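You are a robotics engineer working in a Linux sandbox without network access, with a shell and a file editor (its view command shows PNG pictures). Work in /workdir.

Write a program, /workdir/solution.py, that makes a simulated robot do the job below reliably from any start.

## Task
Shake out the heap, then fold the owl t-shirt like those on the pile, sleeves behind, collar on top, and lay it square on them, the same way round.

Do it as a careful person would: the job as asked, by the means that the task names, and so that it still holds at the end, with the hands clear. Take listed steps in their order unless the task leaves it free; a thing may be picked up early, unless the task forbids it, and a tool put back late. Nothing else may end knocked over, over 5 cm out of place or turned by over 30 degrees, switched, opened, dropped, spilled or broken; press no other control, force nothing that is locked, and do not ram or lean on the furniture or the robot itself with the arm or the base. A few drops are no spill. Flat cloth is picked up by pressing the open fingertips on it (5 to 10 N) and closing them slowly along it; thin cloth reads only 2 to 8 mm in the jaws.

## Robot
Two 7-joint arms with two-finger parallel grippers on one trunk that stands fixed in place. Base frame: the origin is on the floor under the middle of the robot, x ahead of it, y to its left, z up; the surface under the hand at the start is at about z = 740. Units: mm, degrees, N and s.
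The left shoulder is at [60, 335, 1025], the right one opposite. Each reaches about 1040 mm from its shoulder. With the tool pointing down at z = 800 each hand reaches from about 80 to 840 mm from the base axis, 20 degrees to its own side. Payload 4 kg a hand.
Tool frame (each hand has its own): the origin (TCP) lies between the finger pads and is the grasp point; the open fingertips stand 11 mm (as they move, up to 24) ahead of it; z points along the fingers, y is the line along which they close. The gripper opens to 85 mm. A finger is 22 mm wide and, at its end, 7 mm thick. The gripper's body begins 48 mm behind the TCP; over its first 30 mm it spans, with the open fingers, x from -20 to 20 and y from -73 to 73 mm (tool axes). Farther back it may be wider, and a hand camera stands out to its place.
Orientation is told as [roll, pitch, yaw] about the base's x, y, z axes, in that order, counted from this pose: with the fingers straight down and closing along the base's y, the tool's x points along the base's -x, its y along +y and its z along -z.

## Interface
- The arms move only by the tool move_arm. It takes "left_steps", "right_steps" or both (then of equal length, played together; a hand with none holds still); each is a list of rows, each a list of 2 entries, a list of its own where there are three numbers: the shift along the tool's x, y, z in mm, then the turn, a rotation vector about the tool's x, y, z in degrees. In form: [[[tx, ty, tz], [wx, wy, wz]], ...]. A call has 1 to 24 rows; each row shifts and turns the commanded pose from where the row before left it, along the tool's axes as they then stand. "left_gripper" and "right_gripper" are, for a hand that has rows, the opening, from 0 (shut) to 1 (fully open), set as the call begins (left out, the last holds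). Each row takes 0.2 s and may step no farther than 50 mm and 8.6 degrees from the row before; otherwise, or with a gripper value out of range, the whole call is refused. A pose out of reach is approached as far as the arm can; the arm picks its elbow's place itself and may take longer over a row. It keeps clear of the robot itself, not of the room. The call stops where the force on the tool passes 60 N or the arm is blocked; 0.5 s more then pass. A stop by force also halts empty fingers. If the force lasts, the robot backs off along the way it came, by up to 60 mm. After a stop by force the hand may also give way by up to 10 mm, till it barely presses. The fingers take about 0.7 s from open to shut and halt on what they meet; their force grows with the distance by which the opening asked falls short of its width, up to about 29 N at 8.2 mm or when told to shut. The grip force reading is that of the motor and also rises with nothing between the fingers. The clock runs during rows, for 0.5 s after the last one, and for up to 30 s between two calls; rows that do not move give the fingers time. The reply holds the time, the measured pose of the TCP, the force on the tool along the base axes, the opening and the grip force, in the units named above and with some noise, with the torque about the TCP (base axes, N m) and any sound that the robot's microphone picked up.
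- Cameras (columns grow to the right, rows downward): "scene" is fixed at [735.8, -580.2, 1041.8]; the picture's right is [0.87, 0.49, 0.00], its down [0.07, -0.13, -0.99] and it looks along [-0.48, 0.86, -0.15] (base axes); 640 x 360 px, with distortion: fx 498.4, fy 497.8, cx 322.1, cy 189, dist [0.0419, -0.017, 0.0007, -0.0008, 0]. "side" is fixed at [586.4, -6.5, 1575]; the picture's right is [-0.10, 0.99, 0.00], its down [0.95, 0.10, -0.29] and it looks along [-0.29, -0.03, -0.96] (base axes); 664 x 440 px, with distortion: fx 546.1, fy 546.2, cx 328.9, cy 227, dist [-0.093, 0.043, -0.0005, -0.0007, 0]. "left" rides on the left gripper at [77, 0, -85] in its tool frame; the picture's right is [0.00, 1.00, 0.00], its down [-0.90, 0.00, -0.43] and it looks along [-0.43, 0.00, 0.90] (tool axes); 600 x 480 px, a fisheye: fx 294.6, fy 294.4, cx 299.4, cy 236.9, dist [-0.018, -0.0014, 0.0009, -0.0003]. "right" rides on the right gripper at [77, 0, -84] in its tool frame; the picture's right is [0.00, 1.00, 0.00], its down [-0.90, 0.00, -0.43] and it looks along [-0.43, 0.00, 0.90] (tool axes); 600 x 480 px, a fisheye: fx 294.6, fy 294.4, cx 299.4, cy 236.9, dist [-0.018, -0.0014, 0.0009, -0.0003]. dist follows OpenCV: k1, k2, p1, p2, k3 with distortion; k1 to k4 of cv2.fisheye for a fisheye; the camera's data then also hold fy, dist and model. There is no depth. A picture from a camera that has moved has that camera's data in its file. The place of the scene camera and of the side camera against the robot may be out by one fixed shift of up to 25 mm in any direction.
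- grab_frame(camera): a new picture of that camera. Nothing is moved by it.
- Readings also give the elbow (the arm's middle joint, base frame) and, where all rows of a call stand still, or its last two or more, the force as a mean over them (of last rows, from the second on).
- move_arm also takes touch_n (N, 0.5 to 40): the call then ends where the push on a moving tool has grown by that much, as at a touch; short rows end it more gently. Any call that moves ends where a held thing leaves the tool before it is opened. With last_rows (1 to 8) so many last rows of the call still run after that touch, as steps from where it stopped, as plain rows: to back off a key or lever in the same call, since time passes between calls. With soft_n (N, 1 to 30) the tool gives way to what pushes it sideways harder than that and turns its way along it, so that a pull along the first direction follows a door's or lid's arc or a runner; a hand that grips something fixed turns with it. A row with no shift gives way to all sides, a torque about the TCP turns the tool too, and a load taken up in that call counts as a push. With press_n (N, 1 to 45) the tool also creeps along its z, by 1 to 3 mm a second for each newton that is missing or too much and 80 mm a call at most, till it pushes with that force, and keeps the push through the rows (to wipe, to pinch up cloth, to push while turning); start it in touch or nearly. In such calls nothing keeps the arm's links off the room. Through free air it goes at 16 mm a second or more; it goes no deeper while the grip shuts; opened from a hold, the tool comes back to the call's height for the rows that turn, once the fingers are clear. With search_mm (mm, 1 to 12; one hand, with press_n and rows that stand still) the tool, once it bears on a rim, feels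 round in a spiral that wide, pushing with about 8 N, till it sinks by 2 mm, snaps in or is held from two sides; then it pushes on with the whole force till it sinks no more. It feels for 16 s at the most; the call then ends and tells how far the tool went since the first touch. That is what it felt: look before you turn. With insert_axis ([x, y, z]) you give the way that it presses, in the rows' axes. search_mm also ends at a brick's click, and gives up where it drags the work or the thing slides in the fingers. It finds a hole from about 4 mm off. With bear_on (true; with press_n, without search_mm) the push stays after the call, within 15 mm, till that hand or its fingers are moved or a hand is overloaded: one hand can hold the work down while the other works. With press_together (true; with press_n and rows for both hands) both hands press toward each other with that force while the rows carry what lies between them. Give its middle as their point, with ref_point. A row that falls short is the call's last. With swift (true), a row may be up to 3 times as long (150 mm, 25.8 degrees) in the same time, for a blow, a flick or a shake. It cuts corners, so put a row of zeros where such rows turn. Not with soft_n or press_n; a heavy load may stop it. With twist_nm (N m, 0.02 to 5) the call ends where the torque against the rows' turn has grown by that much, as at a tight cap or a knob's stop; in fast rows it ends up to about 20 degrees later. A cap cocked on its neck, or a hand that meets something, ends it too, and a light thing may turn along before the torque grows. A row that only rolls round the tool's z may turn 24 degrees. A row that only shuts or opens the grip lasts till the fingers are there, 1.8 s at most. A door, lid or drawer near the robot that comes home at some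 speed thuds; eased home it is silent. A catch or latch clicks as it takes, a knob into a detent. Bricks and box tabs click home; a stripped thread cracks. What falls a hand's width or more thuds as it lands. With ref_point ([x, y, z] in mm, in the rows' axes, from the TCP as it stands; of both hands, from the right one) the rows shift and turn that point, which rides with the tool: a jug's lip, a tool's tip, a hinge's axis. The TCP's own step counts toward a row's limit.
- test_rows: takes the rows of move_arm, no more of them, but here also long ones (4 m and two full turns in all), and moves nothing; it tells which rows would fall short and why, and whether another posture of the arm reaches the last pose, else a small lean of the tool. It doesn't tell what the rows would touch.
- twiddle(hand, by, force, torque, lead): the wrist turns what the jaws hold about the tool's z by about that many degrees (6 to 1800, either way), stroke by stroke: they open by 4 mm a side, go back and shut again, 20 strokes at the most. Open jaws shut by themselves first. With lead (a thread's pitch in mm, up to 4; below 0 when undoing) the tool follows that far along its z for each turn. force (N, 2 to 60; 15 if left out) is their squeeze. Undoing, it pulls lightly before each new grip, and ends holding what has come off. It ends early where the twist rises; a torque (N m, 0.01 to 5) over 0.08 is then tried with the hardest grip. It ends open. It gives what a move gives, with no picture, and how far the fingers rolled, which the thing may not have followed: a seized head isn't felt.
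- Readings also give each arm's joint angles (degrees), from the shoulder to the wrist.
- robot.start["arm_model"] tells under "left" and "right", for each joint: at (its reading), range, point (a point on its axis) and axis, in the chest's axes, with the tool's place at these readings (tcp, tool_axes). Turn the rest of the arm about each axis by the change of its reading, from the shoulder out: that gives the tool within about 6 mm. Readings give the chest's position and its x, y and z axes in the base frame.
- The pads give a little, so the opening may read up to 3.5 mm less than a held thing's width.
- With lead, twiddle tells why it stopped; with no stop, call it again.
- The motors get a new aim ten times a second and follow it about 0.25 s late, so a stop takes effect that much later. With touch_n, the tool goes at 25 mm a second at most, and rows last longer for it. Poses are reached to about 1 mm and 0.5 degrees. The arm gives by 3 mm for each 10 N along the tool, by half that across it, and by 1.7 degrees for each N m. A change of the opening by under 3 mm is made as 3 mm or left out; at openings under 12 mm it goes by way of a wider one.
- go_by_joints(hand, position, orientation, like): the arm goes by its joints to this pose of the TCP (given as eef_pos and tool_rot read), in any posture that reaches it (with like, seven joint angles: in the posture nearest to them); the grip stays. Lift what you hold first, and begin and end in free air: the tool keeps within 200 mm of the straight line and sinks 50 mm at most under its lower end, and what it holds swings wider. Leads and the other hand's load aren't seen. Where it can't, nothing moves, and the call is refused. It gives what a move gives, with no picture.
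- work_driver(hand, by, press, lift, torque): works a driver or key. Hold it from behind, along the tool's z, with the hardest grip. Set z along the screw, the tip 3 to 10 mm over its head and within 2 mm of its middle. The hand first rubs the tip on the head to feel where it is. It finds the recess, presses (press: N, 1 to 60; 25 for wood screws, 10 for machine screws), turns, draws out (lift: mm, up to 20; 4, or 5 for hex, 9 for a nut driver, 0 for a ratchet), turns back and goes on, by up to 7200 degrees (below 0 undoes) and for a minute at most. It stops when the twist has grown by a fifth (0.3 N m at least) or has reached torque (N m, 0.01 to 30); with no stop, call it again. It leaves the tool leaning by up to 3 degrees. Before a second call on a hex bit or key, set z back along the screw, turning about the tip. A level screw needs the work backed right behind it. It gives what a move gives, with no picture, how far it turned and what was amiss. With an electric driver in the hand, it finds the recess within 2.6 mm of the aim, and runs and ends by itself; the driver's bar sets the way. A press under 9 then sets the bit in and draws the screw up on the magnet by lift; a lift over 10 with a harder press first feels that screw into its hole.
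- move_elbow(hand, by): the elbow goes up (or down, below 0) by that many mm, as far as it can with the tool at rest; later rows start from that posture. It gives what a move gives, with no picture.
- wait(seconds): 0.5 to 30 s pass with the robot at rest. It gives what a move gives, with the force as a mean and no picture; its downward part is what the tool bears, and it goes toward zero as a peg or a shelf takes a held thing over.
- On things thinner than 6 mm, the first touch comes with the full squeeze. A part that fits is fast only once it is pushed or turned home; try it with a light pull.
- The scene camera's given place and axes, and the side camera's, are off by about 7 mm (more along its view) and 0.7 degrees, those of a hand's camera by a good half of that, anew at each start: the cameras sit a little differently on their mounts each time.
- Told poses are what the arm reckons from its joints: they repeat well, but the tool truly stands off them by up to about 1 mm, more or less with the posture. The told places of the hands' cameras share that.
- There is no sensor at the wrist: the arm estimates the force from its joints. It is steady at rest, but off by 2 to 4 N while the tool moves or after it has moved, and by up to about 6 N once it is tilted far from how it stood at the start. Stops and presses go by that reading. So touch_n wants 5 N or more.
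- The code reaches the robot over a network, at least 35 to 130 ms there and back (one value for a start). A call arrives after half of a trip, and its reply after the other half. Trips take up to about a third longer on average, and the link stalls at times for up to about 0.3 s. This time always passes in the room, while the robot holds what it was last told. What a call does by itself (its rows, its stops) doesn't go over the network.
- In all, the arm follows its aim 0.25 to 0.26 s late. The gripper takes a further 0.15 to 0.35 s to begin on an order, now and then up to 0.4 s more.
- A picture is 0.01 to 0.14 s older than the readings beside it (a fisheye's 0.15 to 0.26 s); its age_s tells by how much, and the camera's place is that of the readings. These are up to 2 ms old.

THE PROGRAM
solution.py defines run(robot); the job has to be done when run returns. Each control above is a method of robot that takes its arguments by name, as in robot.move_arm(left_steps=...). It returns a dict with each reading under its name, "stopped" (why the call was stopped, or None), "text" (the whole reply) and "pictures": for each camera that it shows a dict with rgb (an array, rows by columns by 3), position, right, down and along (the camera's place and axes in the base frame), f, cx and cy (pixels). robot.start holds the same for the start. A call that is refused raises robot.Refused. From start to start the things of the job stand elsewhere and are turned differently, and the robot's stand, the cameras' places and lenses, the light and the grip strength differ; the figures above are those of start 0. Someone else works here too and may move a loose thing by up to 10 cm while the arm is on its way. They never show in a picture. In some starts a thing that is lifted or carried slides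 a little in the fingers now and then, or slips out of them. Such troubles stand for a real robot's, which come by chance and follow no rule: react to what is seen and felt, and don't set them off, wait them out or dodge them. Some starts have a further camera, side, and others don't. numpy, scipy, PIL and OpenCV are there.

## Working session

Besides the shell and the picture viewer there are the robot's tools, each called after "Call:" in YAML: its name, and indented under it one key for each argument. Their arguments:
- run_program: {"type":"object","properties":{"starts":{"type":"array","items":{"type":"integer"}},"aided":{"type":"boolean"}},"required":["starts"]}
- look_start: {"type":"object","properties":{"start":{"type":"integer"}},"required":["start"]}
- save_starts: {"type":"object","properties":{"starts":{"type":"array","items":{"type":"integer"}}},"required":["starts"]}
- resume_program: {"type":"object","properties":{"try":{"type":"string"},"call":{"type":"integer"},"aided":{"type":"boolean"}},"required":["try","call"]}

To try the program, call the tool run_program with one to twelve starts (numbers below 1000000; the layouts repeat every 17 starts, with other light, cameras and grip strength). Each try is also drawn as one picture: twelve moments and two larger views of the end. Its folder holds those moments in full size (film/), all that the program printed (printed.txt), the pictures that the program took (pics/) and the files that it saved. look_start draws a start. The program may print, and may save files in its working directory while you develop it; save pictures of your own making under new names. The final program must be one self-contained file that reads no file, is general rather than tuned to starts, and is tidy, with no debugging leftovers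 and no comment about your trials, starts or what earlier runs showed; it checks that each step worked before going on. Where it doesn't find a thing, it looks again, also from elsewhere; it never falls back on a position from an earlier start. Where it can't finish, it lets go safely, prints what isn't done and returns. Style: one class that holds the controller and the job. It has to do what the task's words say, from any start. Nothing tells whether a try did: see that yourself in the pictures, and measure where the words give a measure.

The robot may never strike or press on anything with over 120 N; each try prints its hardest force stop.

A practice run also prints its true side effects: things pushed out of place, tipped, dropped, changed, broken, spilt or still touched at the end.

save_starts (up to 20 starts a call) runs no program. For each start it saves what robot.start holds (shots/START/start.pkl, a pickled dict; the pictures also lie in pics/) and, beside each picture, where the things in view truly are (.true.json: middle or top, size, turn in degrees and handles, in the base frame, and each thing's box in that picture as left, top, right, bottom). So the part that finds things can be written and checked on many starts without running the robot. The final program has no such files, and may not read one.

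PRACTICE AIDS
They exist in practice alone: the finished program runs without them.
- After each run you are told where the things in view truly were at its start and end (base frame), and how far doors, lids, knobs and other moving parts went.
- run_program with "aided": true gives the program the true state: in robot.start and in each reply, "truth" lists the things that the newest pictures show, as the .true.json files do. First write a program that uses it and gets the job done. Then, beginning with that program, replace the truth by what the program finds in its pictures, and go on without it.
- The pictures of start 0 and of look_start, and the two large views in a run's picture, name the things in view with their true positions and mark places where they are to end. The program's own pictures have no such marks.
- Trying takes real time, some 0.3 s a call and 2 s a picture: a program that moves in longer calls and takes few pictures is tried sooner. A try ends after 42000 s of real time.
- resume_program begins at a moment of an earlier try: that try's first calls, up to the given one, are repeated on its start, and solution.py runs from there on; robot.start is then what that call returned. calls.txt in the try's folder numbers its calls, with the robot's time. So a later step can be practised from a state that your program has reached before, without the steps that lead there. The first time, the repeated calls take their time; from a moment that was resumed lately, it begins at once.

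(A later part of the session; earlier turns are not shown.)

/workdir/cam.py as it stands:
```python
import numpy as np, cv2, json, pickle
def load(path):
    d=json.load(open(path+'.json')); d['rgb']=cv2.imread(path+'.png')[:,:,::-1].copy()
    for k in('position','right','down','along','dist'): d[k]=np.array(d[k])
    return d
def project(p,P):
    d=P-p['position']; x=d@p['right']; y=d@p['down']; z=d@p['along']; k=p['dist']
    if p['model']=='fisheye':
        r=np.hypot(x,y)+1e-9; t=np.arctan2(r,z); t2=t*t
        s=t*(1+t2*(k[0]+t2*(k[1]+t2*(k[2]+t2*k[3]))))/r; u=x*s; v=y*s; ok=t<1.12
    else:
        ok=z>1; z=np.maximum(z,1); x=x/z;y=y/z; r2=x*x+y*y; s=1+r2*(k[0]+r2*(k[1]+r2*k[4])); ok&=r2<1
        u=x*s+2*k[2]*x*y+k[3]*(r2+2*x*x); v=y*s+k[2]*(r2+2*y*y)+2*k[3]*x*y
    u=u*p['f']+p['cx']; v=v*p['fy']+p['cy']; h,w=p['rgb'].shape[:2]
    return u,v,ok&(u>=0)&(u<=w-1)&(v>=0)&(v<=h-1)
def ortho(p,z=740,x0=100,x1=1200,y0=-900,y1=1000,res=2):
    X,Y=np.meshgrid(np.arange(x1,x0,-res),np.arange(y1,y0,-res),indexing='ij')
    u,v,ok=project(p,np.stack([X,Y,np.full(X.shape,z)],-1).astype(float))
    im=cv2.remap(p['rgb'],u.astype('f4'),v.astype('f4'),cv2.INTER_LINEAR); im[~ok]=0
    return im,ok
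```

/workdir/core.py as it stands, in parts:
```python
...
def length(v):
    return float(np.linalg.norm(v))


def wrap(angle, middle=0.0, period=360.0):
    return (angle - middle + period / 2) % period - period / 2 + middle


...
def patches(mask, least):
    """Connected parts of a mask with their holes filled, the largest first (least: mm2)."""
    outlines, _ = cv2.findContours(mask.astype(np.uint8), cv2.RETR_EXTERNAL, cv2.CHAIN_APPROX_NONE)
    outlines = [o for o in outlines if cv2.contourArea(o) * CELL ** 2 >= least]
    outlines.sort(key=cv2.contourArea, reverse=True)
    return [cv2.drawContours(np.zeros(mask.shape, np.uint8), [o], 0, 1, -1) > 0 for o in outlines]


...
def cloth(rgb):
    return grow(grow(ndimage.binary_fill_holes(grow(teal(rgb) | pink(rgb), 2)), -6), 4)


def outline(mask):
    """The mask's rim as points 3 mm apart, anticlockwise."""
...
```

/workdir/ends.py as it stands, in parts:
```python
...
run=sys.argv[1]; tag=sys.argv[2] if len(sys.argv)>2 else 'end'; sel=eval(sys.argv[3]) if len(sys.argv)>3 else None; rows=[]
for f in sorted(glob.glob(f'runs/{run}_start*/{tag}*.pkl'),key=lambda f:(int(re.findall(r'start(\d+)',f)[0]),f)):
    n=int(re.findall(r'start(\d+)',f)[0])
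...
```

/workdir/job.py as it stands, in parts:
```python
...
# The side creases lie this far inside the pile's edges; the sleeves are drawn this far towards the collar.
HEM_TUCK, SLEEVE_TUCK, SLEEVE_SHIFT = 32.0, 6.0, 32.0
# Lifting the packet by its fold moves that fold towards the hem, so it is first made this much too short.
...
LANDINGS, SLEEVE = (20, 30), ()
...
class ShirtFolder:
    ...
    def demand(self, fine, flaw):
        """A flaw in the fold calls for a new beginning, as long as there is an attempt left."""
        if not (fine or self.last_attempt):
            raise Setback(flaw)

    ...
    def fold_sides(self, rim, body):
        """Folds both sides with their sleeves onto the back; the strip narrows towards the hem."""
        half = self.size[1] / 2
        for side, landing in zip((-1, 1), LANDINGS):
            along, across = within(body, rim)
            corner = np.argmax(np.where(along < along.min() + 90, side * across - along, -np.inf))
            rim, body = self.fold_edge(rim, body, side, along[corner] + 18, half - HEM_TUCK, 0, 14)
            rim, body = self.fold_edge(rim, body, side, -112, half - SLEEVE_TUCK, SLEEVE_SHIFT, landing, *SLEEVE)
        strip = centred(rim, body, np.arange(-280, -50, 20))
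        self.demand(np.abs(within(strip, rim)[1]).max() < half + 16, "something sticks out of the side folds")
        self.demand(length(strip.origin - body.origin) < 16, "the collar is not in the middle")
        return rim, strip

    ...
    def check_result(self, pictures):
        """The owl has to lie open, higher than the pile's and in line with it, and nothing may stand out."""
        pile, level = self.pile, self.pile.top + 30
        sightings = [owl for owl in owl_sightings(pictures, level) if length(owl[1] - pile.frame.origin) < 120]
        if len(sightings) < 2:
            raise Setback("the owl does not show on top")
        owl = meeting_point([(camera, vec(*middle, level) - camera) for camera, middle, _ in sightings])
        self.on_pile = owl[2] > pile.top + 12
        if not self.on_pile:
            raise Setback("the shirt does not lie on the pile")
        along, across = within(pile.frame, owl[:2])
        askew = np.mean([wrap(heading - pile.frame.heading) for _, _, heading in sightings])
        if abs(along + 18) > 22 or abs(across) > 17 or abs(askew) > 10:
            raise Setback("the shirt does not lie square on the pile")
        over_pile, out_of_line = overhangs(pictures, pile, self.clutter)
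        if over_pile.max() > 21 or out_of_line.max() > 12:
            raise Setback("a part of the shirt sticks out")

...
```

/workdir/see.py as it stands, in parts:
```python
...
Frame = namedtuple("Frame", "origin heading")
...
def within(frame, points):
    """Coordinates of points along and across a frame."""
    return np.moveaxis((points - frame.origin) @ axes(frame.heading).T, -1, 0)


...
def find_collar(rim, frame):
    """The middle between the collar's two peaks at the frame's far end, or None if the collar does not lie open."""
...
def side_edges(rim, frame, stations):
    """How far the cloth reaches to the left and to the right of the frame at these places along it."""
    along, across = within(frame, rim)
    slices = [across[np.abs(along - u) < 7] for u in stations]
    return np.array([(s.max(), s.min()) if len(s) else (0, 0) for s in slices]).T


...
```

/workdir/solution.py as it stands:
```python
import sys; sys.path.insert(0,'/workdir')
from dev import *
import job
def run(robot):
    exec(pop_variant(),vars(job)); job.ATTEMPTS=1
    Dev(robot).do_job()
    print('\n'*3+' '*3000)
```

```bash
cd /workdir && sed -n 275,365p job.py
```

```text
        self.stay(HANDS, 1, grip=PINCH_OPENING)
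        self.play(self.rows_through({hand: [self.raised(hand, 200)] for hand in HANDS}))

    def demand(self, fine, flaw):
        """A flaw in the fold calls for a new beginning, as long as there is an attempt left."""
        if not (fine or self.last_attempt):
            raise Setback(flaw)

    # Looking

    def picture(self, hand):
        return self.robot.grab_frame(camera=hand)["pictures"][hand]

    def look(self, place):
        """Pictures of this place from both hands."""
        goals = {}
        for hand, side in zip(HANDS, (-1, 1)):
            goals[hand] = eased(hand, vec(place[0] - 40, place[1], TABLE, 180, 0, 20 * side), back=440)
        with contextlib.suppress(Setback):
            self.travel(goals, OPEN)
        for hand in filter(self.wound_up, HANDS):
            self.unwind(hand)
        if any(length((self.aim[hand] - goals[hand])[:3]) > 40 for hand in HANDS):
            self.travel(goals, OPEN)
        self.stay(HANDS, 1)
        return [remount(self.picture(hand), self.mounts[hand]) for hand in HANDS]

    def see_pile(self, place, top):
        """Looks at the pile that is about here and this high."""
        for _ in range(3):
            pictures = self.look(place)
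            sightings = owl_sightings(pictures, top)
            if sightings:
                _, place, heading = min(sightings, key=lambda owl: length(owl[1] - place))
                _, mask, seen = overview(pictures, top - 5)
                for whole in patches(mask, 20000):
                    patch = grow(grow(whole, -20), 20)
                    if patch[cells(place)] and seen[grow(patch, 8)].all():
                        centre, heading, long, wide = folded_box(grow(patch, 10) & whole, heading)
                        return Pile(Frame(centre, heading), top, long + 10, wide + 10)
        raise Setback("the pile is not to be seen")

    def pile_area(self, margin):
        along, across = within(self.pile.frame, GRID)
        return (np.abs(along) < self.pile.length / 2 + margin) & (np.abs(across) < self.pile.width / 2 + margin)

    def survey(self):
        """Finds the pile, the heap, the table, and on it a place to work."""
        shots = [(hand, self.robot.start["pictures"][hand]) for hand in HANDS]
        between = np.mean([picture["position"][:2] for _, picture in shots], 0)
        shots += zip(HANDS, self.look(vec(550, between[1])))
        self.mounts = mount_errors(shots)
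        pictures = [remount(picture, self.mounts[hand]) for hand, picture in shots]
        level = TABLE + 45
        for aside in (-200, 200, -450, 450, None):
            sightings = owl_sightings(pictures, level)
            rgb, mask, seen = overview(pictures, TABLE + 4)
            if len(sightings) > 1:
                owl = meeting_point([(camera, vec(*middle, level) - camera) for camera, middle, _ in sightings])
                self.pile = self.see_pile(owl[:2], owl[2])
                things = patches(mask & ~self.pile_area(15), 12000)
                if things:
                    break
            if aside is None:
                raise Setback("the heap and the pile are not both to be seen")
            pictures += self.look(sightings[0][1] if len(sightings) == 1 else vec(550, between[1] + aside))
        heap = min(things, key=lambda patch: np.linalg.norm(GRID[patch] - between, axis=1).mean())
        self.shirt_at = GRID[heap].mean(0)
        self.size = np.minimum((self.pile.length, self.pile.width), LARGEST_FOLD)
        self.table = table_top(rgb, seen, self.shirt_at)
        self.clutter = grow(np.any(things, 0) & ~heap, 20)
        self.bench = self.work_place()

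    def work_place(self):
        """Where the shirt shall lie, from collar to hem: it has room there and both arms get at it."""
        room = ndimage.distance_transform_edt(self.table & ~self.clutter & ~self.pile_area(25)) * CELL
        halves = ((215, 160), (90, 160), (-35, 200), (-110, 220), (-175, 130), (-215, 55))
        shirt = vec(*[(u, share * half) for u, half in halves for share in (-1, -0.4, 0.4, 1)])
        origins, best = GRID[::5, ::5].reshape(-1, 2), (np.inf, None)
        for heading in np.arange(-30, 31, 10.0):
            cramped = np.maximum(0, 40 - room[cells(origins[:, None] + shirt @ axes(heading))])
            cost = 10 * np.sum(cramped ** 2, 1) + 2 * heading ** 2 + 0.2 * np.linalg.norm(origins, axis=1)
            for hand, side in zip(HANDS, (1, -1)):
                for point in ((-110, 200 * side), (-110, -200 * side), (-200, 80 * side), (200, 80 * side)):
                    reach = np.linalg.norm(origins + vec(*point) @ axes(heading) - SHOULDER[hand][:2], axis=1)
                    cost += 0.05 * np.maximum(0, reach - 640) ** 2 + 0.1 * np.maximum(0, 320 - reach) ** 2
            best = min(best, (cost.min(), Frame(origins[cost.argmin()], heading)), key=lambda found: found[0])
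        return best[1]

    def see_shirt(self):
        """The top view, and the shirt in it."""
```

```bash
cd /workdir && for d in runs/018_start*; do echo == $d; grep -E "VARIANT|END|# strip|# packet|widest|FLAW|Done|Not done" $d/printed.txt | cut -c1-260; done
```

```text
== runs/018_start39
VARIANT LANDINGS=(15,20);SLEEVE=(90,28,(55,0)) 02:08:42
   # strip ([394.0, 18.0], -181.7) [79, 86, 90, 90, 95] [-73, -85, -90, -90, -94] len 448 collar [-0.5, 8.9]
   # widest 95.3
   # packet ([397.0, 14.0], -181.7) [89, 94, 97, 100] [-96, -92, -93, -93] len 219 collar False
   END hem [[68, 57], [66, -46]] cuffs [[47, -59], [22, -5]] neck [98, -10] 789.0 box [[-109, 90], [-112, -82], [86, -106], [92, 100]] top 824.0
   # END owl [-24.5, 3.2] 30.6 -0.7 [3.0, 18.0, 6.0, 12.0] [4.0, 3.0, 2.0, 2.0]
Done: the shirt lies folded on the pile.
== runs/018_start41
VARIANT LANDINGS=(16,22);SLEEVE=(0,18,(40,2)) 02:08:06
   # FLAW the collar is not in the middle
   # strip ([406.0, 77.0], 172.9) [88, 81, 67, 68, 67] [-70, -78, -70, -78, -58] len 419 collar False
   # widest 88.8
   # packet ([401.0, 74.0], 172.9) [93, 86, 79, 72] [-92, -91, -79, -61] len 231 collar False
   END hem [[10, 11], [11, -12]] cuffs [[35, -58], [64, 97]] neck [116, -62] 795.0 box [[-107, 92], [-104, -96], [116, -62], [67, 108]] top 833.0
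   # END owl [-4.8, -30.1] 41.9 -13.1 [16.0, 14.0, 7.0, 5.0] [13.0, 7.0, 2.0, 6.0]
Not done: the shirt does not lie square on the pile.
== runs/018_start42
VARIANT LANDINGS=(15,20);SLEEVE=(90,28,(55,0)) 02:08:05
   # strip ([265.0, 37.0], 179.0) [71, 86, 98, 101, 110] [-71, -86, -96, -101, -108] len 431 collar [-0.1, 10.9]
   # widest 110.9
   # packet ([273.0, 32.0], 179.0) [99, 102, 107, 115] [-101, -104, -107, -105] len 211 collar [-0.7, 15.3]
   END hem [[61, 33], [55, -29]] cuffs [[43, -5], [57, 4]] neck [108, -25] 789.0 box [[-99, 97], [-109, -91], [101, -99], [93, 98]] top 825.0
   # END owl [-11.2, -9.6] 33.9 -3.2 [5.0, 12.0, 0.0, 22.0] [8.0, 3.0, 2.0, 4.0]
Not done: a part of the shirt sticks out.
== runs/018_start45
VARIANT LANDINGS=(16,22);SLEEVE=(0,18,(40,2)) 02:08:43
   # strip ([256.0, 4.0], -180.8) [81, 81, 75, 74, 70] [-69, -80, -78, -74, -69] len 428 collar [-0.2, 11.2]
   # widest 82.0
   # packet ([254.0, 8.0], -180.8) [79, 76, 72, 75] [-81, -78, -74, -68] len 218 collar [-3.6, 14.3]
   END hem [[58, 68], [55, -33]] cuffs [[62, -66], [43, 56]] neck [116, -24] 784.0 box [[-108, -80], [132, -73], [112, 67], [-104, 83]] top 826.0
   # END owl [-1.4, -10.7] 36.0 -3.4 [12.0, 6.0, -2.0, 2.0] [6.0, 3.0, 2.0, 2.0]
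Done: the shirt lies folded on the pile.
== runs/018_start47
VARIANT LANDINGS=(15,20);SLEEVE=(90,28,(55,0)) 02:08:02
   # strip ([303.0, 73.0], -179.0) [70, 83, 91, 96, 101] [-69, -80, -91, -96, -100] len 431 collar [0.0, 6.6]
   # widest 100.7
   # packet ([306.0, 75.0], -179.0) [94, 97, 101, 102] [-100, -97, -98, -98] len 216 collar [-1.0, 10.3]
   END hem [[58, 25], [53, -24]] cuffs [[58, -23], [28, 54]] neck [101, 0] 789.0 box [[-111, -89], [102, -94], [68, 109], [-113, 94]] top 826.0
   # END owl [-18.1, -2.0] 37.7 6.5 [1.0, 15.0, 6.0, 3.0] [8.0, 8.0, 2.0, 2.0]
Done: the shirt lies folded on the pile.
== runs/018_start49
VARIANT LANDINGS=(15,20);SLEEVE=(90,28,(55,0)) 02:08:33
   # strip ([261.0, -4.0], -177.6) [74, 80, 88, 90, 91] [-60, -78, -89, -90, -91] len 432 collar [-0.0, 2.5]
   # widest 93.8
   # packet ([269.0, -10.0], -177.6) [91, 92, 94, 97] [-96, -91, -93, -90] len 212 collar [-0.2, 3.6]
   END hem [[53, 82], [55, -23]] cuffs [[26, 0], [32, 62]] neck [99, 10] 789.0 box [[-105, -76], [97, -93], [79, 101], [-122, 92]] top 826.0
   # END owl [-21.0, 6.1] 38.3 5.8 [2.0, 17.0, 8.0, 6.0] [7.0, 9.0, 2.0, 3.0]
Done: the shirt lies folded on the pile.
== runs/018_start51
VARIANT pass 02:08:32
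   # strip ([350.0, 64.0], 178.0) [71, 80, 88, 91, 94] [-71, -81, -88, -91, -94] len 430 collar [0.0, 4.8]
   # widest 95.3
   # packet ([357.0, 62.0], 178.0) [89, 93, 95, 99] [-94, -93, -93, -92] len 219 collar [-0.4, 6.4]
   END hem [[49, 57], [56, -18]] cuffs [[43, -38], [29, 50]] neck [115, -10] 787.0 box [[-120, 85], [-102, -84], [106, -90], [108, 90]] top 820.0
   # END owl [-9.5, -6.6] 33.3 1.6 [5.0, 6.0, 4.0, 10.0] [3.0, 2.0, 2.0, 2.0]
Done: the shirt lies folded on the pile.
== runs/018_start52
VARIANT LANDINGS=(16,22);SLEEVE=(0,18,(40,2)) 02:08:37
   # FLAW the collar is not in the middle
   # strip ([445.0, -22.0], -188.7) [61, 71, 65, 65, 64] [-79, -75, -65, -67, -54] len 441 collar False
   # widest 79.6
   # packet ([439.0, -21.0], -188.7) [80, 81, 83, 87] [-84, -82, -84, -75] len 230 collar False
   END hem [[39, 23], [22, -68]] cuffs [[42, -83], [56, 84]] neck [111, -56] 787.0 box [[-137, -73], [105, -109], [122, 18], [-111, 80]] top 835.0
   # END owl [-16.7, -34.2] 32.9 -14.3 [12.0, 10.0, 20.0, 18.0] [13.0, 6.0, 2.0, 4.0]
Not done: the shirt does not lie square on the pile.
== runs/018_start54
VARIANT pass 02:08:02
   # strip ([399.0, 169.0], -178.8) [69, 82, 91, 90, 100] [-72, -83, -91, -93, -96] len 432 collar [-0.2, 7.6]
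   # widest 101.4
   # packet ([404.0, 168.0], -178.8) [92, 91, 96, 101] [-92, -93, -96, -97] len 216 collar [-1.3, 9.4]
   END hem [[61, 34], [60, -34]] cuffs [[49, -61], [8, 41]] neck [105, -18] 792.0 box [[-109, -91], [90, -120], [102, 89], [-101, 87]] top 827.0
   # END owl [-12.1, -5.9] 37.1 -1.4 [7.0, 3.0, 3.0, 23.0] [8.0, 1.0, 1.0, 2.0]
Not done: a part of the shirt sticks out.
== runs/018_start57
VARIANT pass 02:08:05
   # strip ([315.0, 494.0], 167.0) [73, 85, 92, 95, 100] [-75, -84, -93, -95, -101] len 432 collar [0.0, 0.4]
   # widest 103.0
   # packet ([314.0, 497.0], 167.0) [91, 96, 104, 109] [-102, -98, -97, -96] len 236 collar [-1.1, 9.2]
   END hem [[55, 73], [-6, -50]] cuffs [[29, -51], [42, 63]] neck [119, -19] 780.0 box [[-92, 98], [-118, -71], [105, -113], [109, 94]] top 829.0
   # END owl [-0.6, -1.6] 39.0 -2.8 [10.0, 10.0, 8.0, 19.0] [4.0, 2.0, 5.0, 3.0]
Done: the shirt lies folded on the pile.
== runs/018_start69
VARIANT LANDINGS=(16,22);SLEEVE=(0,18,(40,2)) 02:08:05
   # strip ([448.0, -100.0], -175.7) [71, 83, 79, 81, 74] [-78, -81, -81, -75, -69] len 429 collar [0.7, 13.0]
   # widest 84.1
   # packet ([438.0, -95.0], -175.7) [91, 100, 91, 86] [-87, -98, -96, -83] len 227 collar False
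   END hem [[56, 34], [34, -48]] cuffs [[51, -72], [48, 96]] neck [117, -28] 770.0 box [[-108, -91], [111, -100], [105, 111], [-93, 91]] top 828.0
   # END owl [9.5, -19.1] 42.1 -5.0 [14.0, 46.0, -2.0, 12.0] [7.0, 20.0, 3.0, 2.0]
Not done: the shirt does not lie square on the pile.
== runs/018_start86
VARIANT pass 02:08:37
   # strip ([452.0, -79.0], 179.3) [71, 82, 90, 93, 97] [-67, -81, -90, -92, -97] len 429 collar [-0.0, 6.4]
   # widest 98.9
   # packet ([449.0, -75.0], 179.3) [91, 94, 96, 99] [-93, -94, -96, -95] len 224 collar [-2.6, 9.7]
   END hem [[56, 34], [41, -37]] cuffs [[44, -72], [43, 49]] neck [93, -20] 789.0 box [[-134, -76], [75, -125], [101, 86], [-108, 88]] top 826.0
   # END owl [-24.4, -10.4] 39.7 -6.8 [-7.0, 10.0, 15.0, 27.0] [5.0, 4.0, 3.0, 8.0]
Not done: a part of the shirt sticks out.
```

```bash
cd /workdir && cat > t24.py <<'EOF'
import cv2,numpy as np,glob,sys,re
from job import *
for run in sys.argv[1:]:
  for d in sorted(glob.glob(f'runs/{run}_start*')):
    fs=sorted(glob.glob(d+'/v*_fold_edge.png'))[:4]
    var=[l for l in open(d+'/printed.txt') if 'VARIANT' in l][0].split()[1][:44]
    if '(0,18' in var: continue
    out=''
    for f in fs[1:]:
        im=cv2.imread(f)[::-1,::-1,::-1].astype(np.float32); big=np.zeros(GRID.shape[:2]+(3,),np.float32); big[100:380,300:580]=im
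        ps=patches(cloth(big),12000); m=min(ps,key=lambda p:length(GRID[p].mean(0)-GRID[240,440])); rim=outline(m)
        l=[l for l in open(d+'/printed.txt') if '# flat' in l][0]; h=float(re.findall(r'\], (-?[\d.]+)\)',l)[0])
        fr=Frame(GRID[240,440].astype(float),h); n=find_collar(rim,fr)
        if n is None: out+=' | none'; continue
        e=side_edges(rim,Frame(n,h),(-60,-112,-220,-380))
        out+=' | R '+' '.join(f'{-x:4.0f}' for x in e[1])
        if f==fs[-1]: out+='  L '+' '.join(f'{x:4.0f}' for x in e[0])
    print(d[5:],var[:12].ljust(12),out)
EOF
python t24.py 017 018
```

```text
017_start21 FOLD_CREEP=1  | R   92   89   89   74 | R   95   93   92   78 | R   92   90   90   73  L  105   96   89   78
017_start34 pass          | R  100   93   91   71 | R  103   96   89   73 | R  104   98   96   78  L   88   86   84   72
017_start35 pass          | R  103  102  100   83 | R  104  104   99   80 | R  105  104  100   82  L  103  100   98   83
017_start36 LAY_SHORT=16  | R  101  100   95   79 | R  105  102   95   78 | R  104  103   96   80  L   93   91   86   73
017_start37 LAY_SHORT=16  | R   94   93   93   77 | R   93   91   89   74 | R   96   93   92   77  L   96   92   87   73
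017_start38 FOLD_CREEP=1  | R  100   97   92   75 | R  102  100   94   79 | R  104  104  101   86  L   93   88   85   68
017_start40 pass          | R   97   97   88   68 | R  100  100   92   75 | R  100  101   94   77  L   96   94   88   71
017_start43 pass          | R  103   96   92   76 | R  104   97   90   75 | R  102   95   92   75  L  103  101   92   74
017_start44 LAY_SHORT=16  | R   97   92   92   82 | R   99   94   92   81 | R   98   93   92   81  L   93   92   93   76
017_start46 FOLD_CREEP=1  | R  104   99   91   75 | R  105   98   89   75 | R  107  102   96   81  L   98   97   94   87
017_start48 pass          | R  103   97   94   73 | R  106  102   97   79 | R  105  103  100   82  L   99   94   92   78
017_start50 LAY_SHORT=16  | R   97   95   88   67 | R   99   98   92   70 | R  101  102   98   76  L   89   84   78   68
018_start39 LANDINGS=(15  | R   98   95   90   68 | R  100   98   93   73 | R  102   99   92   70  L   90   91   92   88
018_start42 LANDINGS=(15  | R  117  109   95   64 | R  121  115  106   80 | R  121  117  109   82  L   99   93   89   64
018_start47 LANDINGS=(15  | R  105  101   95   65 | R  107  103   98   76 | R  108  107  104   80  L   97   94   89   65
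018_start49 LANDINGS=(15  | R   89   88   84   60 | R   94   94   88   60 | R   95   93   89   61  L   91   91   88   75
018_start51 pass          | R   96   93   85   68 | R   99   97   90   74 | R   98   98   92   76  L   92   90   84   66
018_start54 pass          | R  104   99   93   72 | R  106  102   93   72 | R  106  102   95   74  L   94   87   89   72
018_start57 pass          | R  101   97   94   79 | R  104  100   97   84 | R  104  101   99   85  L  101   95   88   67
018_start86 pass          | R   99   96   87   61 | R  105  101   96   74 | R  105  103   99   75  L   91   88   83   65
```

```bash
cd /workdir && python - <<'EOF'
import json,glob
for i in range(17):
    th=json.load(open(f'shots/{i}/pics/000_side.true.json' if glob.glob(f'shots/{i}/pics/000_side.true.json') else f'shots/{i}/pics/000_right.true.json'))['things']
    print(i,[(t['name'],t.get('size')) for t in th])
EOF
```

```text
0 [('owl t-shirt', None), ('folded t-shirt', [189.0, 229.0, 21.0]), ('folded t-shirt', [189.0, 229.0, 21.0]), ('pressing mat', [220.0, 270.0, 6.0])]
1 [('owl t-shirt', None), ('folded t-shirt', [189.0, 229.0, 21.0]), ('folded t-shirt', [189.0, 229.0, 21.0]), ('pressing mat', [220.0, 270.0, 6.0])]
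2 [('owl t-shirt', None), ('folded t-shirt', [189.0, 229.0, 21.0]), ('folded t-shirt', [189.0, 229.0, 21.0]), ('pressing mat', [220.0, 270.0, 6.0])]
3 [('owl t-shirt', None), ('folded t-shirt', [189.0, 229.0, 21.0]), ('folded t-shirt', [189.0, 229.0, 21.0]), ('pressing mat', [220.0, 270.0, 6.0])]
4 [('owl t-shirt', None), ('folded t-shirt', [189.0, 229.0, 21.0]), ('folded t-shirt', [189.0, 229.0, 21.0]), ('pressing mat', [220.0, 270.0, 6.0])]
5 [('owl t-shirt', None), ('folded t-shirt', [189.0, 229.0, 21.0]), ('folded t-shirt', [189.0, 229.0, 21.0]), ('pressing mat', [220.0, 270.0, 6.0])]
6 [('owl t-shirt', None), ('folded t-shirt', [189.0, 229.0, 21.0]), ('folded t-shirt', [189.0, 229.0, 21.0]), ('pressing mat', [220.0, 270.0, 6.0]), ('tree layer', [140.0, 2.0, 100.0]), ('battery light bar', [139.0, 16.0, 16.0]), ('scalloped mount', [140.0, 2.0, 100.0]), ('grass layer', [140.0, 2.0, 100.0]), ('sky layer', [140.0, 2.0, 100.0])]
7 [('owl t-shirt', None), ('folded t-shirt', [189.0, 229.0, 21.0]), ('folded t-shirt', [189.0, 229.0, 21.0]), ('pressing mat', [220.0, 270.0, 6.0])]
8 [('owl t-shirt', None), ('folded t-shirt', [189.0, 229.0, 21.0]), ('folded t-shirt', [189.0, 229.0, 21.0]), ('pressing mat', [220.0, 270.0, 6.0])]
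9 [('owl t-shirt', None), ('folded t-shirt', [189.0, 229.0, 21.0]), ('folded t-shirt', [189.0, 229.0, 21.0]), ('pressing mat', [220.0, 270.0, 6.0])]
10 [('owl t-shirt', None), ('folded t-shirt', [189.0, 229.0, 21.0]), ('folded t-shirt', [189.0, 229.0, 21.0]), ('pressing mat', [220.0, 270.0, 6.0])]
11 [('owl t-shirt', None), ('folded t-shirt', [189.0, 229.0, 21.0]), ('folded t-shirt', [189.0, 229.0, 21.0]), ('pressing mat', [220.0, 270.0, 6.0]), ('scalloped mount', [140.0, 2.0, 100.0]), ('tree layer', [140.0, 2.0, 100.0]), ('grass layer', [140.0, 2.0, 100.0]), ('battery light bar', [139.0, 16.0, 16.0])]
12 [('owl t-shirt', None), ('folded t-shirt', [189.0, 229.0, 21.0]), ('folded t-shirt', [189.0, 229.0, 21.0]), ('pressing mat', [220.0, 270.0, 6.0])]
13 [('owl t-shirt', None), ('folded t-shirt', [189.0, 229.0, 21.0]), ('folded t-shirt', [189.0, 229.0, 21.0]), ('pressing mat', [220.0, 270.0, 6.0])]
14 [('owl t-shirt', None), ('folded t-shirt', [189.0, 229.0, 21.0]), ('folded t-shirt', [189.0, 229.0, 21.0]), ('pressing mat', [220.0, 270.0, 6.0])]
15 [('owl t-shirt', None), ('folded t-shirt', [189.0, 229.0, 21.0]), ('folded t-shirt', [189.0, 229.0, 21.0]), ('pressing mat', [220.0, 270.0, 6.0])]
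16 [('owl t-shirt', None), ('folded t-shirt', [189.0, 229.0, 21.0]), ('folded t-shirt', [189.0, 229.0, 21.0]), ('pressing mat', [220.0, 270.0, 6.0])]
```

```bash
cd /workdir && cat > t25.py <<'EOF'
import cv2,numpy as np,glob,sys,re,pickle,ast
from job import *
# truth-based summary in the frame of the true pile
for run in sys.argv[1:]:
  for d in sorted(glob.glob(f'runs/{run}_start*'),key=lambda f:int(re.findall(r'start(\d+)',f)[0])):
    txt=open(d+'/printed.txt').read(); var=re.findall(r'VARIANT (\S+)',txt)[0]
    if '(0,18' in var: continue
    try: pics,pile,truth=pickle.load(open(d+'/end.pkl','rb'))
    except Exception: print(d,'no end'); continue
    n=int(re.findall(r'start(\d+)',d)[0])
    P=[t for t in truth if t['name']=='folded t-shirt']; O=[t for t in truth if t['name'].startswith('owl')][0]
    if not P: print(d,'no pile'); continue
    P=max(P,key=lambda t:t['centre'][2]); F=Frame(vec(*P['centre'][:2]),wrap(P['yaw']+90,pile.frame.heading,180))
    f=lambda p:within(F,np.array(p,float)[...,:2]); c=f(O['corners']); nk=f(O['neck'])
    col=re.findall(r'# strip.*collar (.*)',txt)[0]; pk=re.findall(r'# packet.*len (\d+) collar (.*)',txt)[0]
    own=re.findall(r'END owl (.*)',txt)
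    print(f"{run} {n:3d} L{n%17:<2d} {var[:14]:14s} seen-true {np.round(within(F,pile.frame.origin)).astype(int)} {wrap(pile.frame.heading-F.heading):4.1f} {pile.length:.0f}x{pile.width:.0f} neck {nk[0]:4.0f} {nk[1]:4.0f} u {c[0].min():4.0f} {c[0].max():4.0f} v {c[1].min():4.0f} {c[1].max():4.0f} top {O['top_z']-788:.0f} strip collar {col:12s} pk {pk[0]} {pk[1]:12s} turn {wrap(F.heading-float(re.findall(r'# packet.*?, (-?[0-9.]+)[)]',txt)[0])+180):.0f}", own[0][:24] if own else '')
EOF
python t25.py 017 018; python - <<'EOF'
import pickle
print([t for t in pickle.load(open('/workdir/runs/018_start51/end.pkl','rb'))[2]])
EOF
```

```text
017  21 L4  FOLD_CREEP=19  seen-true [-2  3]  0.1 228x190 neck   95    0 u -108  103 v  -96  110 top 44 strip collar [-0.1, -5.2] pk 211 False        turn 6 [-16.2, 10.6] 39.4 -4.6 
017  34 L0  pass           seen-true [-2  4]  0.3 231x193 neck   86   -2 u -122   83 v -100   94 top 38 strip collar [-0.0, 6.4]  pk 211 [-1.0, 8.8]  turn 12 [-35.3, -3.7] 35.9 0.5 [
017  35 L1  pass           seen-true [2 1]  0.7 238x200 neck  105  -17 u  -99  100 v -111   96 top 42 strip collar [-0.0, 1.4]  pk 216 False        turn -10 [-14.3, -6.3] 40.2 -3.7 
017  36 L2  LAY_SHORT=16;S seen-true [0 2]  1.1 228x191 neck   90    3 u -114   84 v  -92  108 top 37 strip collar [-0.1, 8.9]  pk 213 [-1.1, 8.6]  turn -13 [-30.2, 1.8] 37.6 2.5 [3
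017  37 L3  LAY_SHORT=16;S seen-true [0 3]  0.5 229x190 neck   84   -6 u -137   68 v -111  116 top 35 strip collar [-0.0, -2.1] pk 223 [-9.2, 1.4]  turn -11 [-36.1, 4.2] 34.7 -1.4 [
017  38 L4  FOLD_CREEP=19  seen-true [-1  3] -0.3 229x190 neck   95   -2 u -105   95 v -109   99 top 38 strip collar [0.1, 6.2]   pk 206 False        turn 5 [-22.9, 0.7] 38.0 -3.6 [
017  40 L6  pass           seen-true [-1  4]  0.2 230x190 neck   75    3 u -127   71 v  -86  108 top 44 strip collar [0.0, 3.7]   pk 214 False        turn 18 [-42.0, -3.8] 41.5 2.6 [
017  43 L9  pass           seen-true [-1  2]  0.6 231x192 neck   95   -7 u -114   91 v -100   94 top 46 strip collar [-0.0, -2.0] pk 213 False        turn -9 [-19.7, 1.3] 40.9 0.1 [-
017  44 L10 LAY_SHORT=16;S seen-true [-1  2]  0.4 234x195 neck   89   -2 u -120   84 v  -97  104 top 44 strip collar [-0.0, 3.3]  pk 214 [-3.0, -10.9] turn 16 [-29.5, -2.5] 38.7 2.2 [
017  46 L12 FOLD_CREEP=19  seen-true [-2  3] -0.5 233x194 neck  103  -12 u -110   99 v -100   99 top 40 strip collar [-0.1, 3.9]  pk 216 [-1.9, 3.6]  turn -0 [-10.6, 0.1] 39.3 -1.8 [
017  48 L14 pass           seen-true [-2  2]  0.5 232x192 neck   85   -5 u -123   84 v -100   91 top 34 strip collar [-0.1, 6.3]  pk 213 False        turn 14 [-35.5, -3.9] 31.0 -0.3 
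017  50 L16 LAY_SHORT=16;S seen-true [0 2]  0.7 228x190 neck   96  -10 u -117   87 v  -97  101 top 38 strip collar [-0.0, 11.8] pk 207 False        turn 3 [-24.6, 0.6] 37.3 -0.1 [
018  39 L5  LANDINGS=(15,2 seen-true [-1  2]  0.5 230x190 neck   97   -7 u -112   91 v -103  103 top 36 strip collar [-0.5, 8.9]  pk 219 False        turn 21 [-24.5, 3.2] 30.6 -0.7 [
018  42 L8  LANDINGS=(15,2 seen-true [-2  1]  0.6 230x192 neck  107  -23 u -110  101 v  -97  100 top 37 strip collar [-0.1, 10.9] pk 211 [-0.7, 15.3] turn 11 [-11.2, -9.6] 33.9 -3.2 
018  47 L13 LANDINGS=(15,2 seen-true [-2  2]  0.7 230x192 neck   99    4 u -117  101 v  -90  112 top 38 strip collar [0.0, 6.6]   pk 216 [-1.0, 10.3] turn -19 [-18.1, -2.0] 37.7 6.5 [
018  49 L15 LANDINGS=(15,2 seen-true [-1  1]  0.0 232x192 neck   99   11 u -122   96 v  -92  102 top 38 strip collar [-0.0, 2.5]  pk 212 [-0.2, 3.6]  turn -17 [-21.0, 6.1] 38.3 5.8 [2
018  51 L0  pass           seen-true [-1  0]  0.8 231x192 neck  115   -8 u -122  106 v  -88   92 top 32 strip collar [0.0, 4.8]   pk 219 [-0.4, 6.4]  turn 13 [-9.5, -6.6] 33.3 1.6 [5
018  54 L3  pass           seen-true [0 2]  0.5 230x191 neck  105  -15 u -108  102 v -117   92 top 39 strip collar [-0.2, 7.6]  pk 216 [-1.3, 9.4]  turn -17 [-12.1, -5.9] 37.1 -1.4 
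018  57 L6  pass           seen-true [1 2]  0.6 232x193 neck  120  -16 u -117  109 v -110   99 top 41 strip collar [0.0, 0.4]   pk 236 [-1.1, 9.2]  turn 18 [-0.6, -1.6] 39.0 -2.8 [
018  86 L1  pass           seen-true [1 0] -0.3 229x191 neck   94  -20 u -133  102 v -125   89 top 38 strip collar [-0.0, 6.4]  pk 224 [-2.6, 9.7]  turn -11 [-24.4, -10.4] 39.7 -6.8
[{'name': 'owl t-shirt', 'centre': [509.0, -323.0, 802.0], 'corners': [[384.0, -265.0, 806.0], [437.0, -427.0, 804.0], [641.0, -390.0, 787.0], [606.0, -214.0, 792.0]], 'top_z': 820.0, 'own_corners': [[555.0, -258.0, 794.0], [578.0, -330.0, 791.0], [569.0, -352.0, 799.0], [537.0, -269.0, 805.0]], 'lies_open': 0.3, 'neck': [634.0, -310.0, 787.0]}, {'name': 'folded t-shirt', 'centre': [520.0, -324.0, 777.0], 'size': [189.0, 229.0, 21.0], 'yaw': -79.0, 'tilt': 0, 'foot_top_z': [767.0, 788.0]}, {'name': 'folded t-shirt', 'centre': [530.0, -312.0, 756.0], 'size': [189.0, 229.0, 21.0], 'yaw': -81.0, 'tilt': 0, 'foot_top_z': [744.0, 768.0]}, {'name': 'pressing mat', 'centre': [524.0, -319.0, 743.0], 'size': [220.0, 270.0, 6.0], 'yaw': -80.0, 'tilt': 0, 'foot_top_z': [740.0, 746.0]}]
```

```bash
cd /workdir && python - <<'EOF'
s=open('job.py').read()
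s=s.replace('''HEM_TUCK, SLEEVE_TUCK, SLEEVE_SHIFT = 32.0, 6.0, 32.0''','''HEM_TUCK, SLEEVE_TUCKS, SLEEVE_SHIFT = 35.0, (15.0, 9.0), 32.0''')
s=s.replace('''for side, landing in zip((-1, 1), LANDINGS):''','''for side, tuck, landing in zip((-1, 1), SLEEVE_TUCKS, LANDINGS):''')
s=s.replace('''half - SLEEVE_TUCK, SLEEVE_SHIFT''','''half - tuck, SLEEVE_SHIFT''')
s=s.replace('''        self.demand(np.abs(within(strip, rim)[1]).max() < half + 16, "something sticks out of the side folds")
''','''        left, right = side_edges(rim, strip, np.arange(-220, -50, 20))
        self.demand(np.mean(left - right) > self.size[1] - 30, "the side folds are too narrow")
        self.demand(np.abs(within(strip, rim)[1]).max() < half + 14, "something sticks out of the side folds")
''')
s=s.replace('over_pile.max() > 21','over_pile.max() > 22')
open('job.py','w').write(s)
EOF
python - <<'EOF'
A='pass'; B='SLEEVE_TUCKS=(17,11);HEM_TUCK=37;LANDINGS=(17,25);SLEEVE=(90,28,(45,4))'
open('/workdir/queue.txt','w').write('\n'.join([A,B]*6)+'\n')
EOF
cp queue.txt q.bak; echo pass > queue.txt; python fake.py 0 | tail -5; cp q.bak queue.txt
```

```text
run>do_job>travel>move t=148.5 real=5 | l [450, 536, 1050, 180, 0, 0] F[0, 0, 0] w85.0 j1 -3 j2 19 j6 84 e74 | r [450, -536, 1050, 180, 0, 0] F[0, 0, 0] w85.0 j1 -15 j2 15 j6 87 e74



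                                                                                                                                                                                                                                                                                                                                                                                                                                                                                                                                                                                                                                                                                                                                                                                                                                                                                                                                                                                                                                                                                                                                                                                                                                                                                                                                                                                                                                                                                                                                                                                                                                                                                                                                                                                                                                                                                                                                                                                                                                                                                                                                                                                                                                                                                                                                                                                                                                                                                                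                                                                                                                                                                                                                                                                                                                                                                                                                                                                                                                                                                                                                        
```

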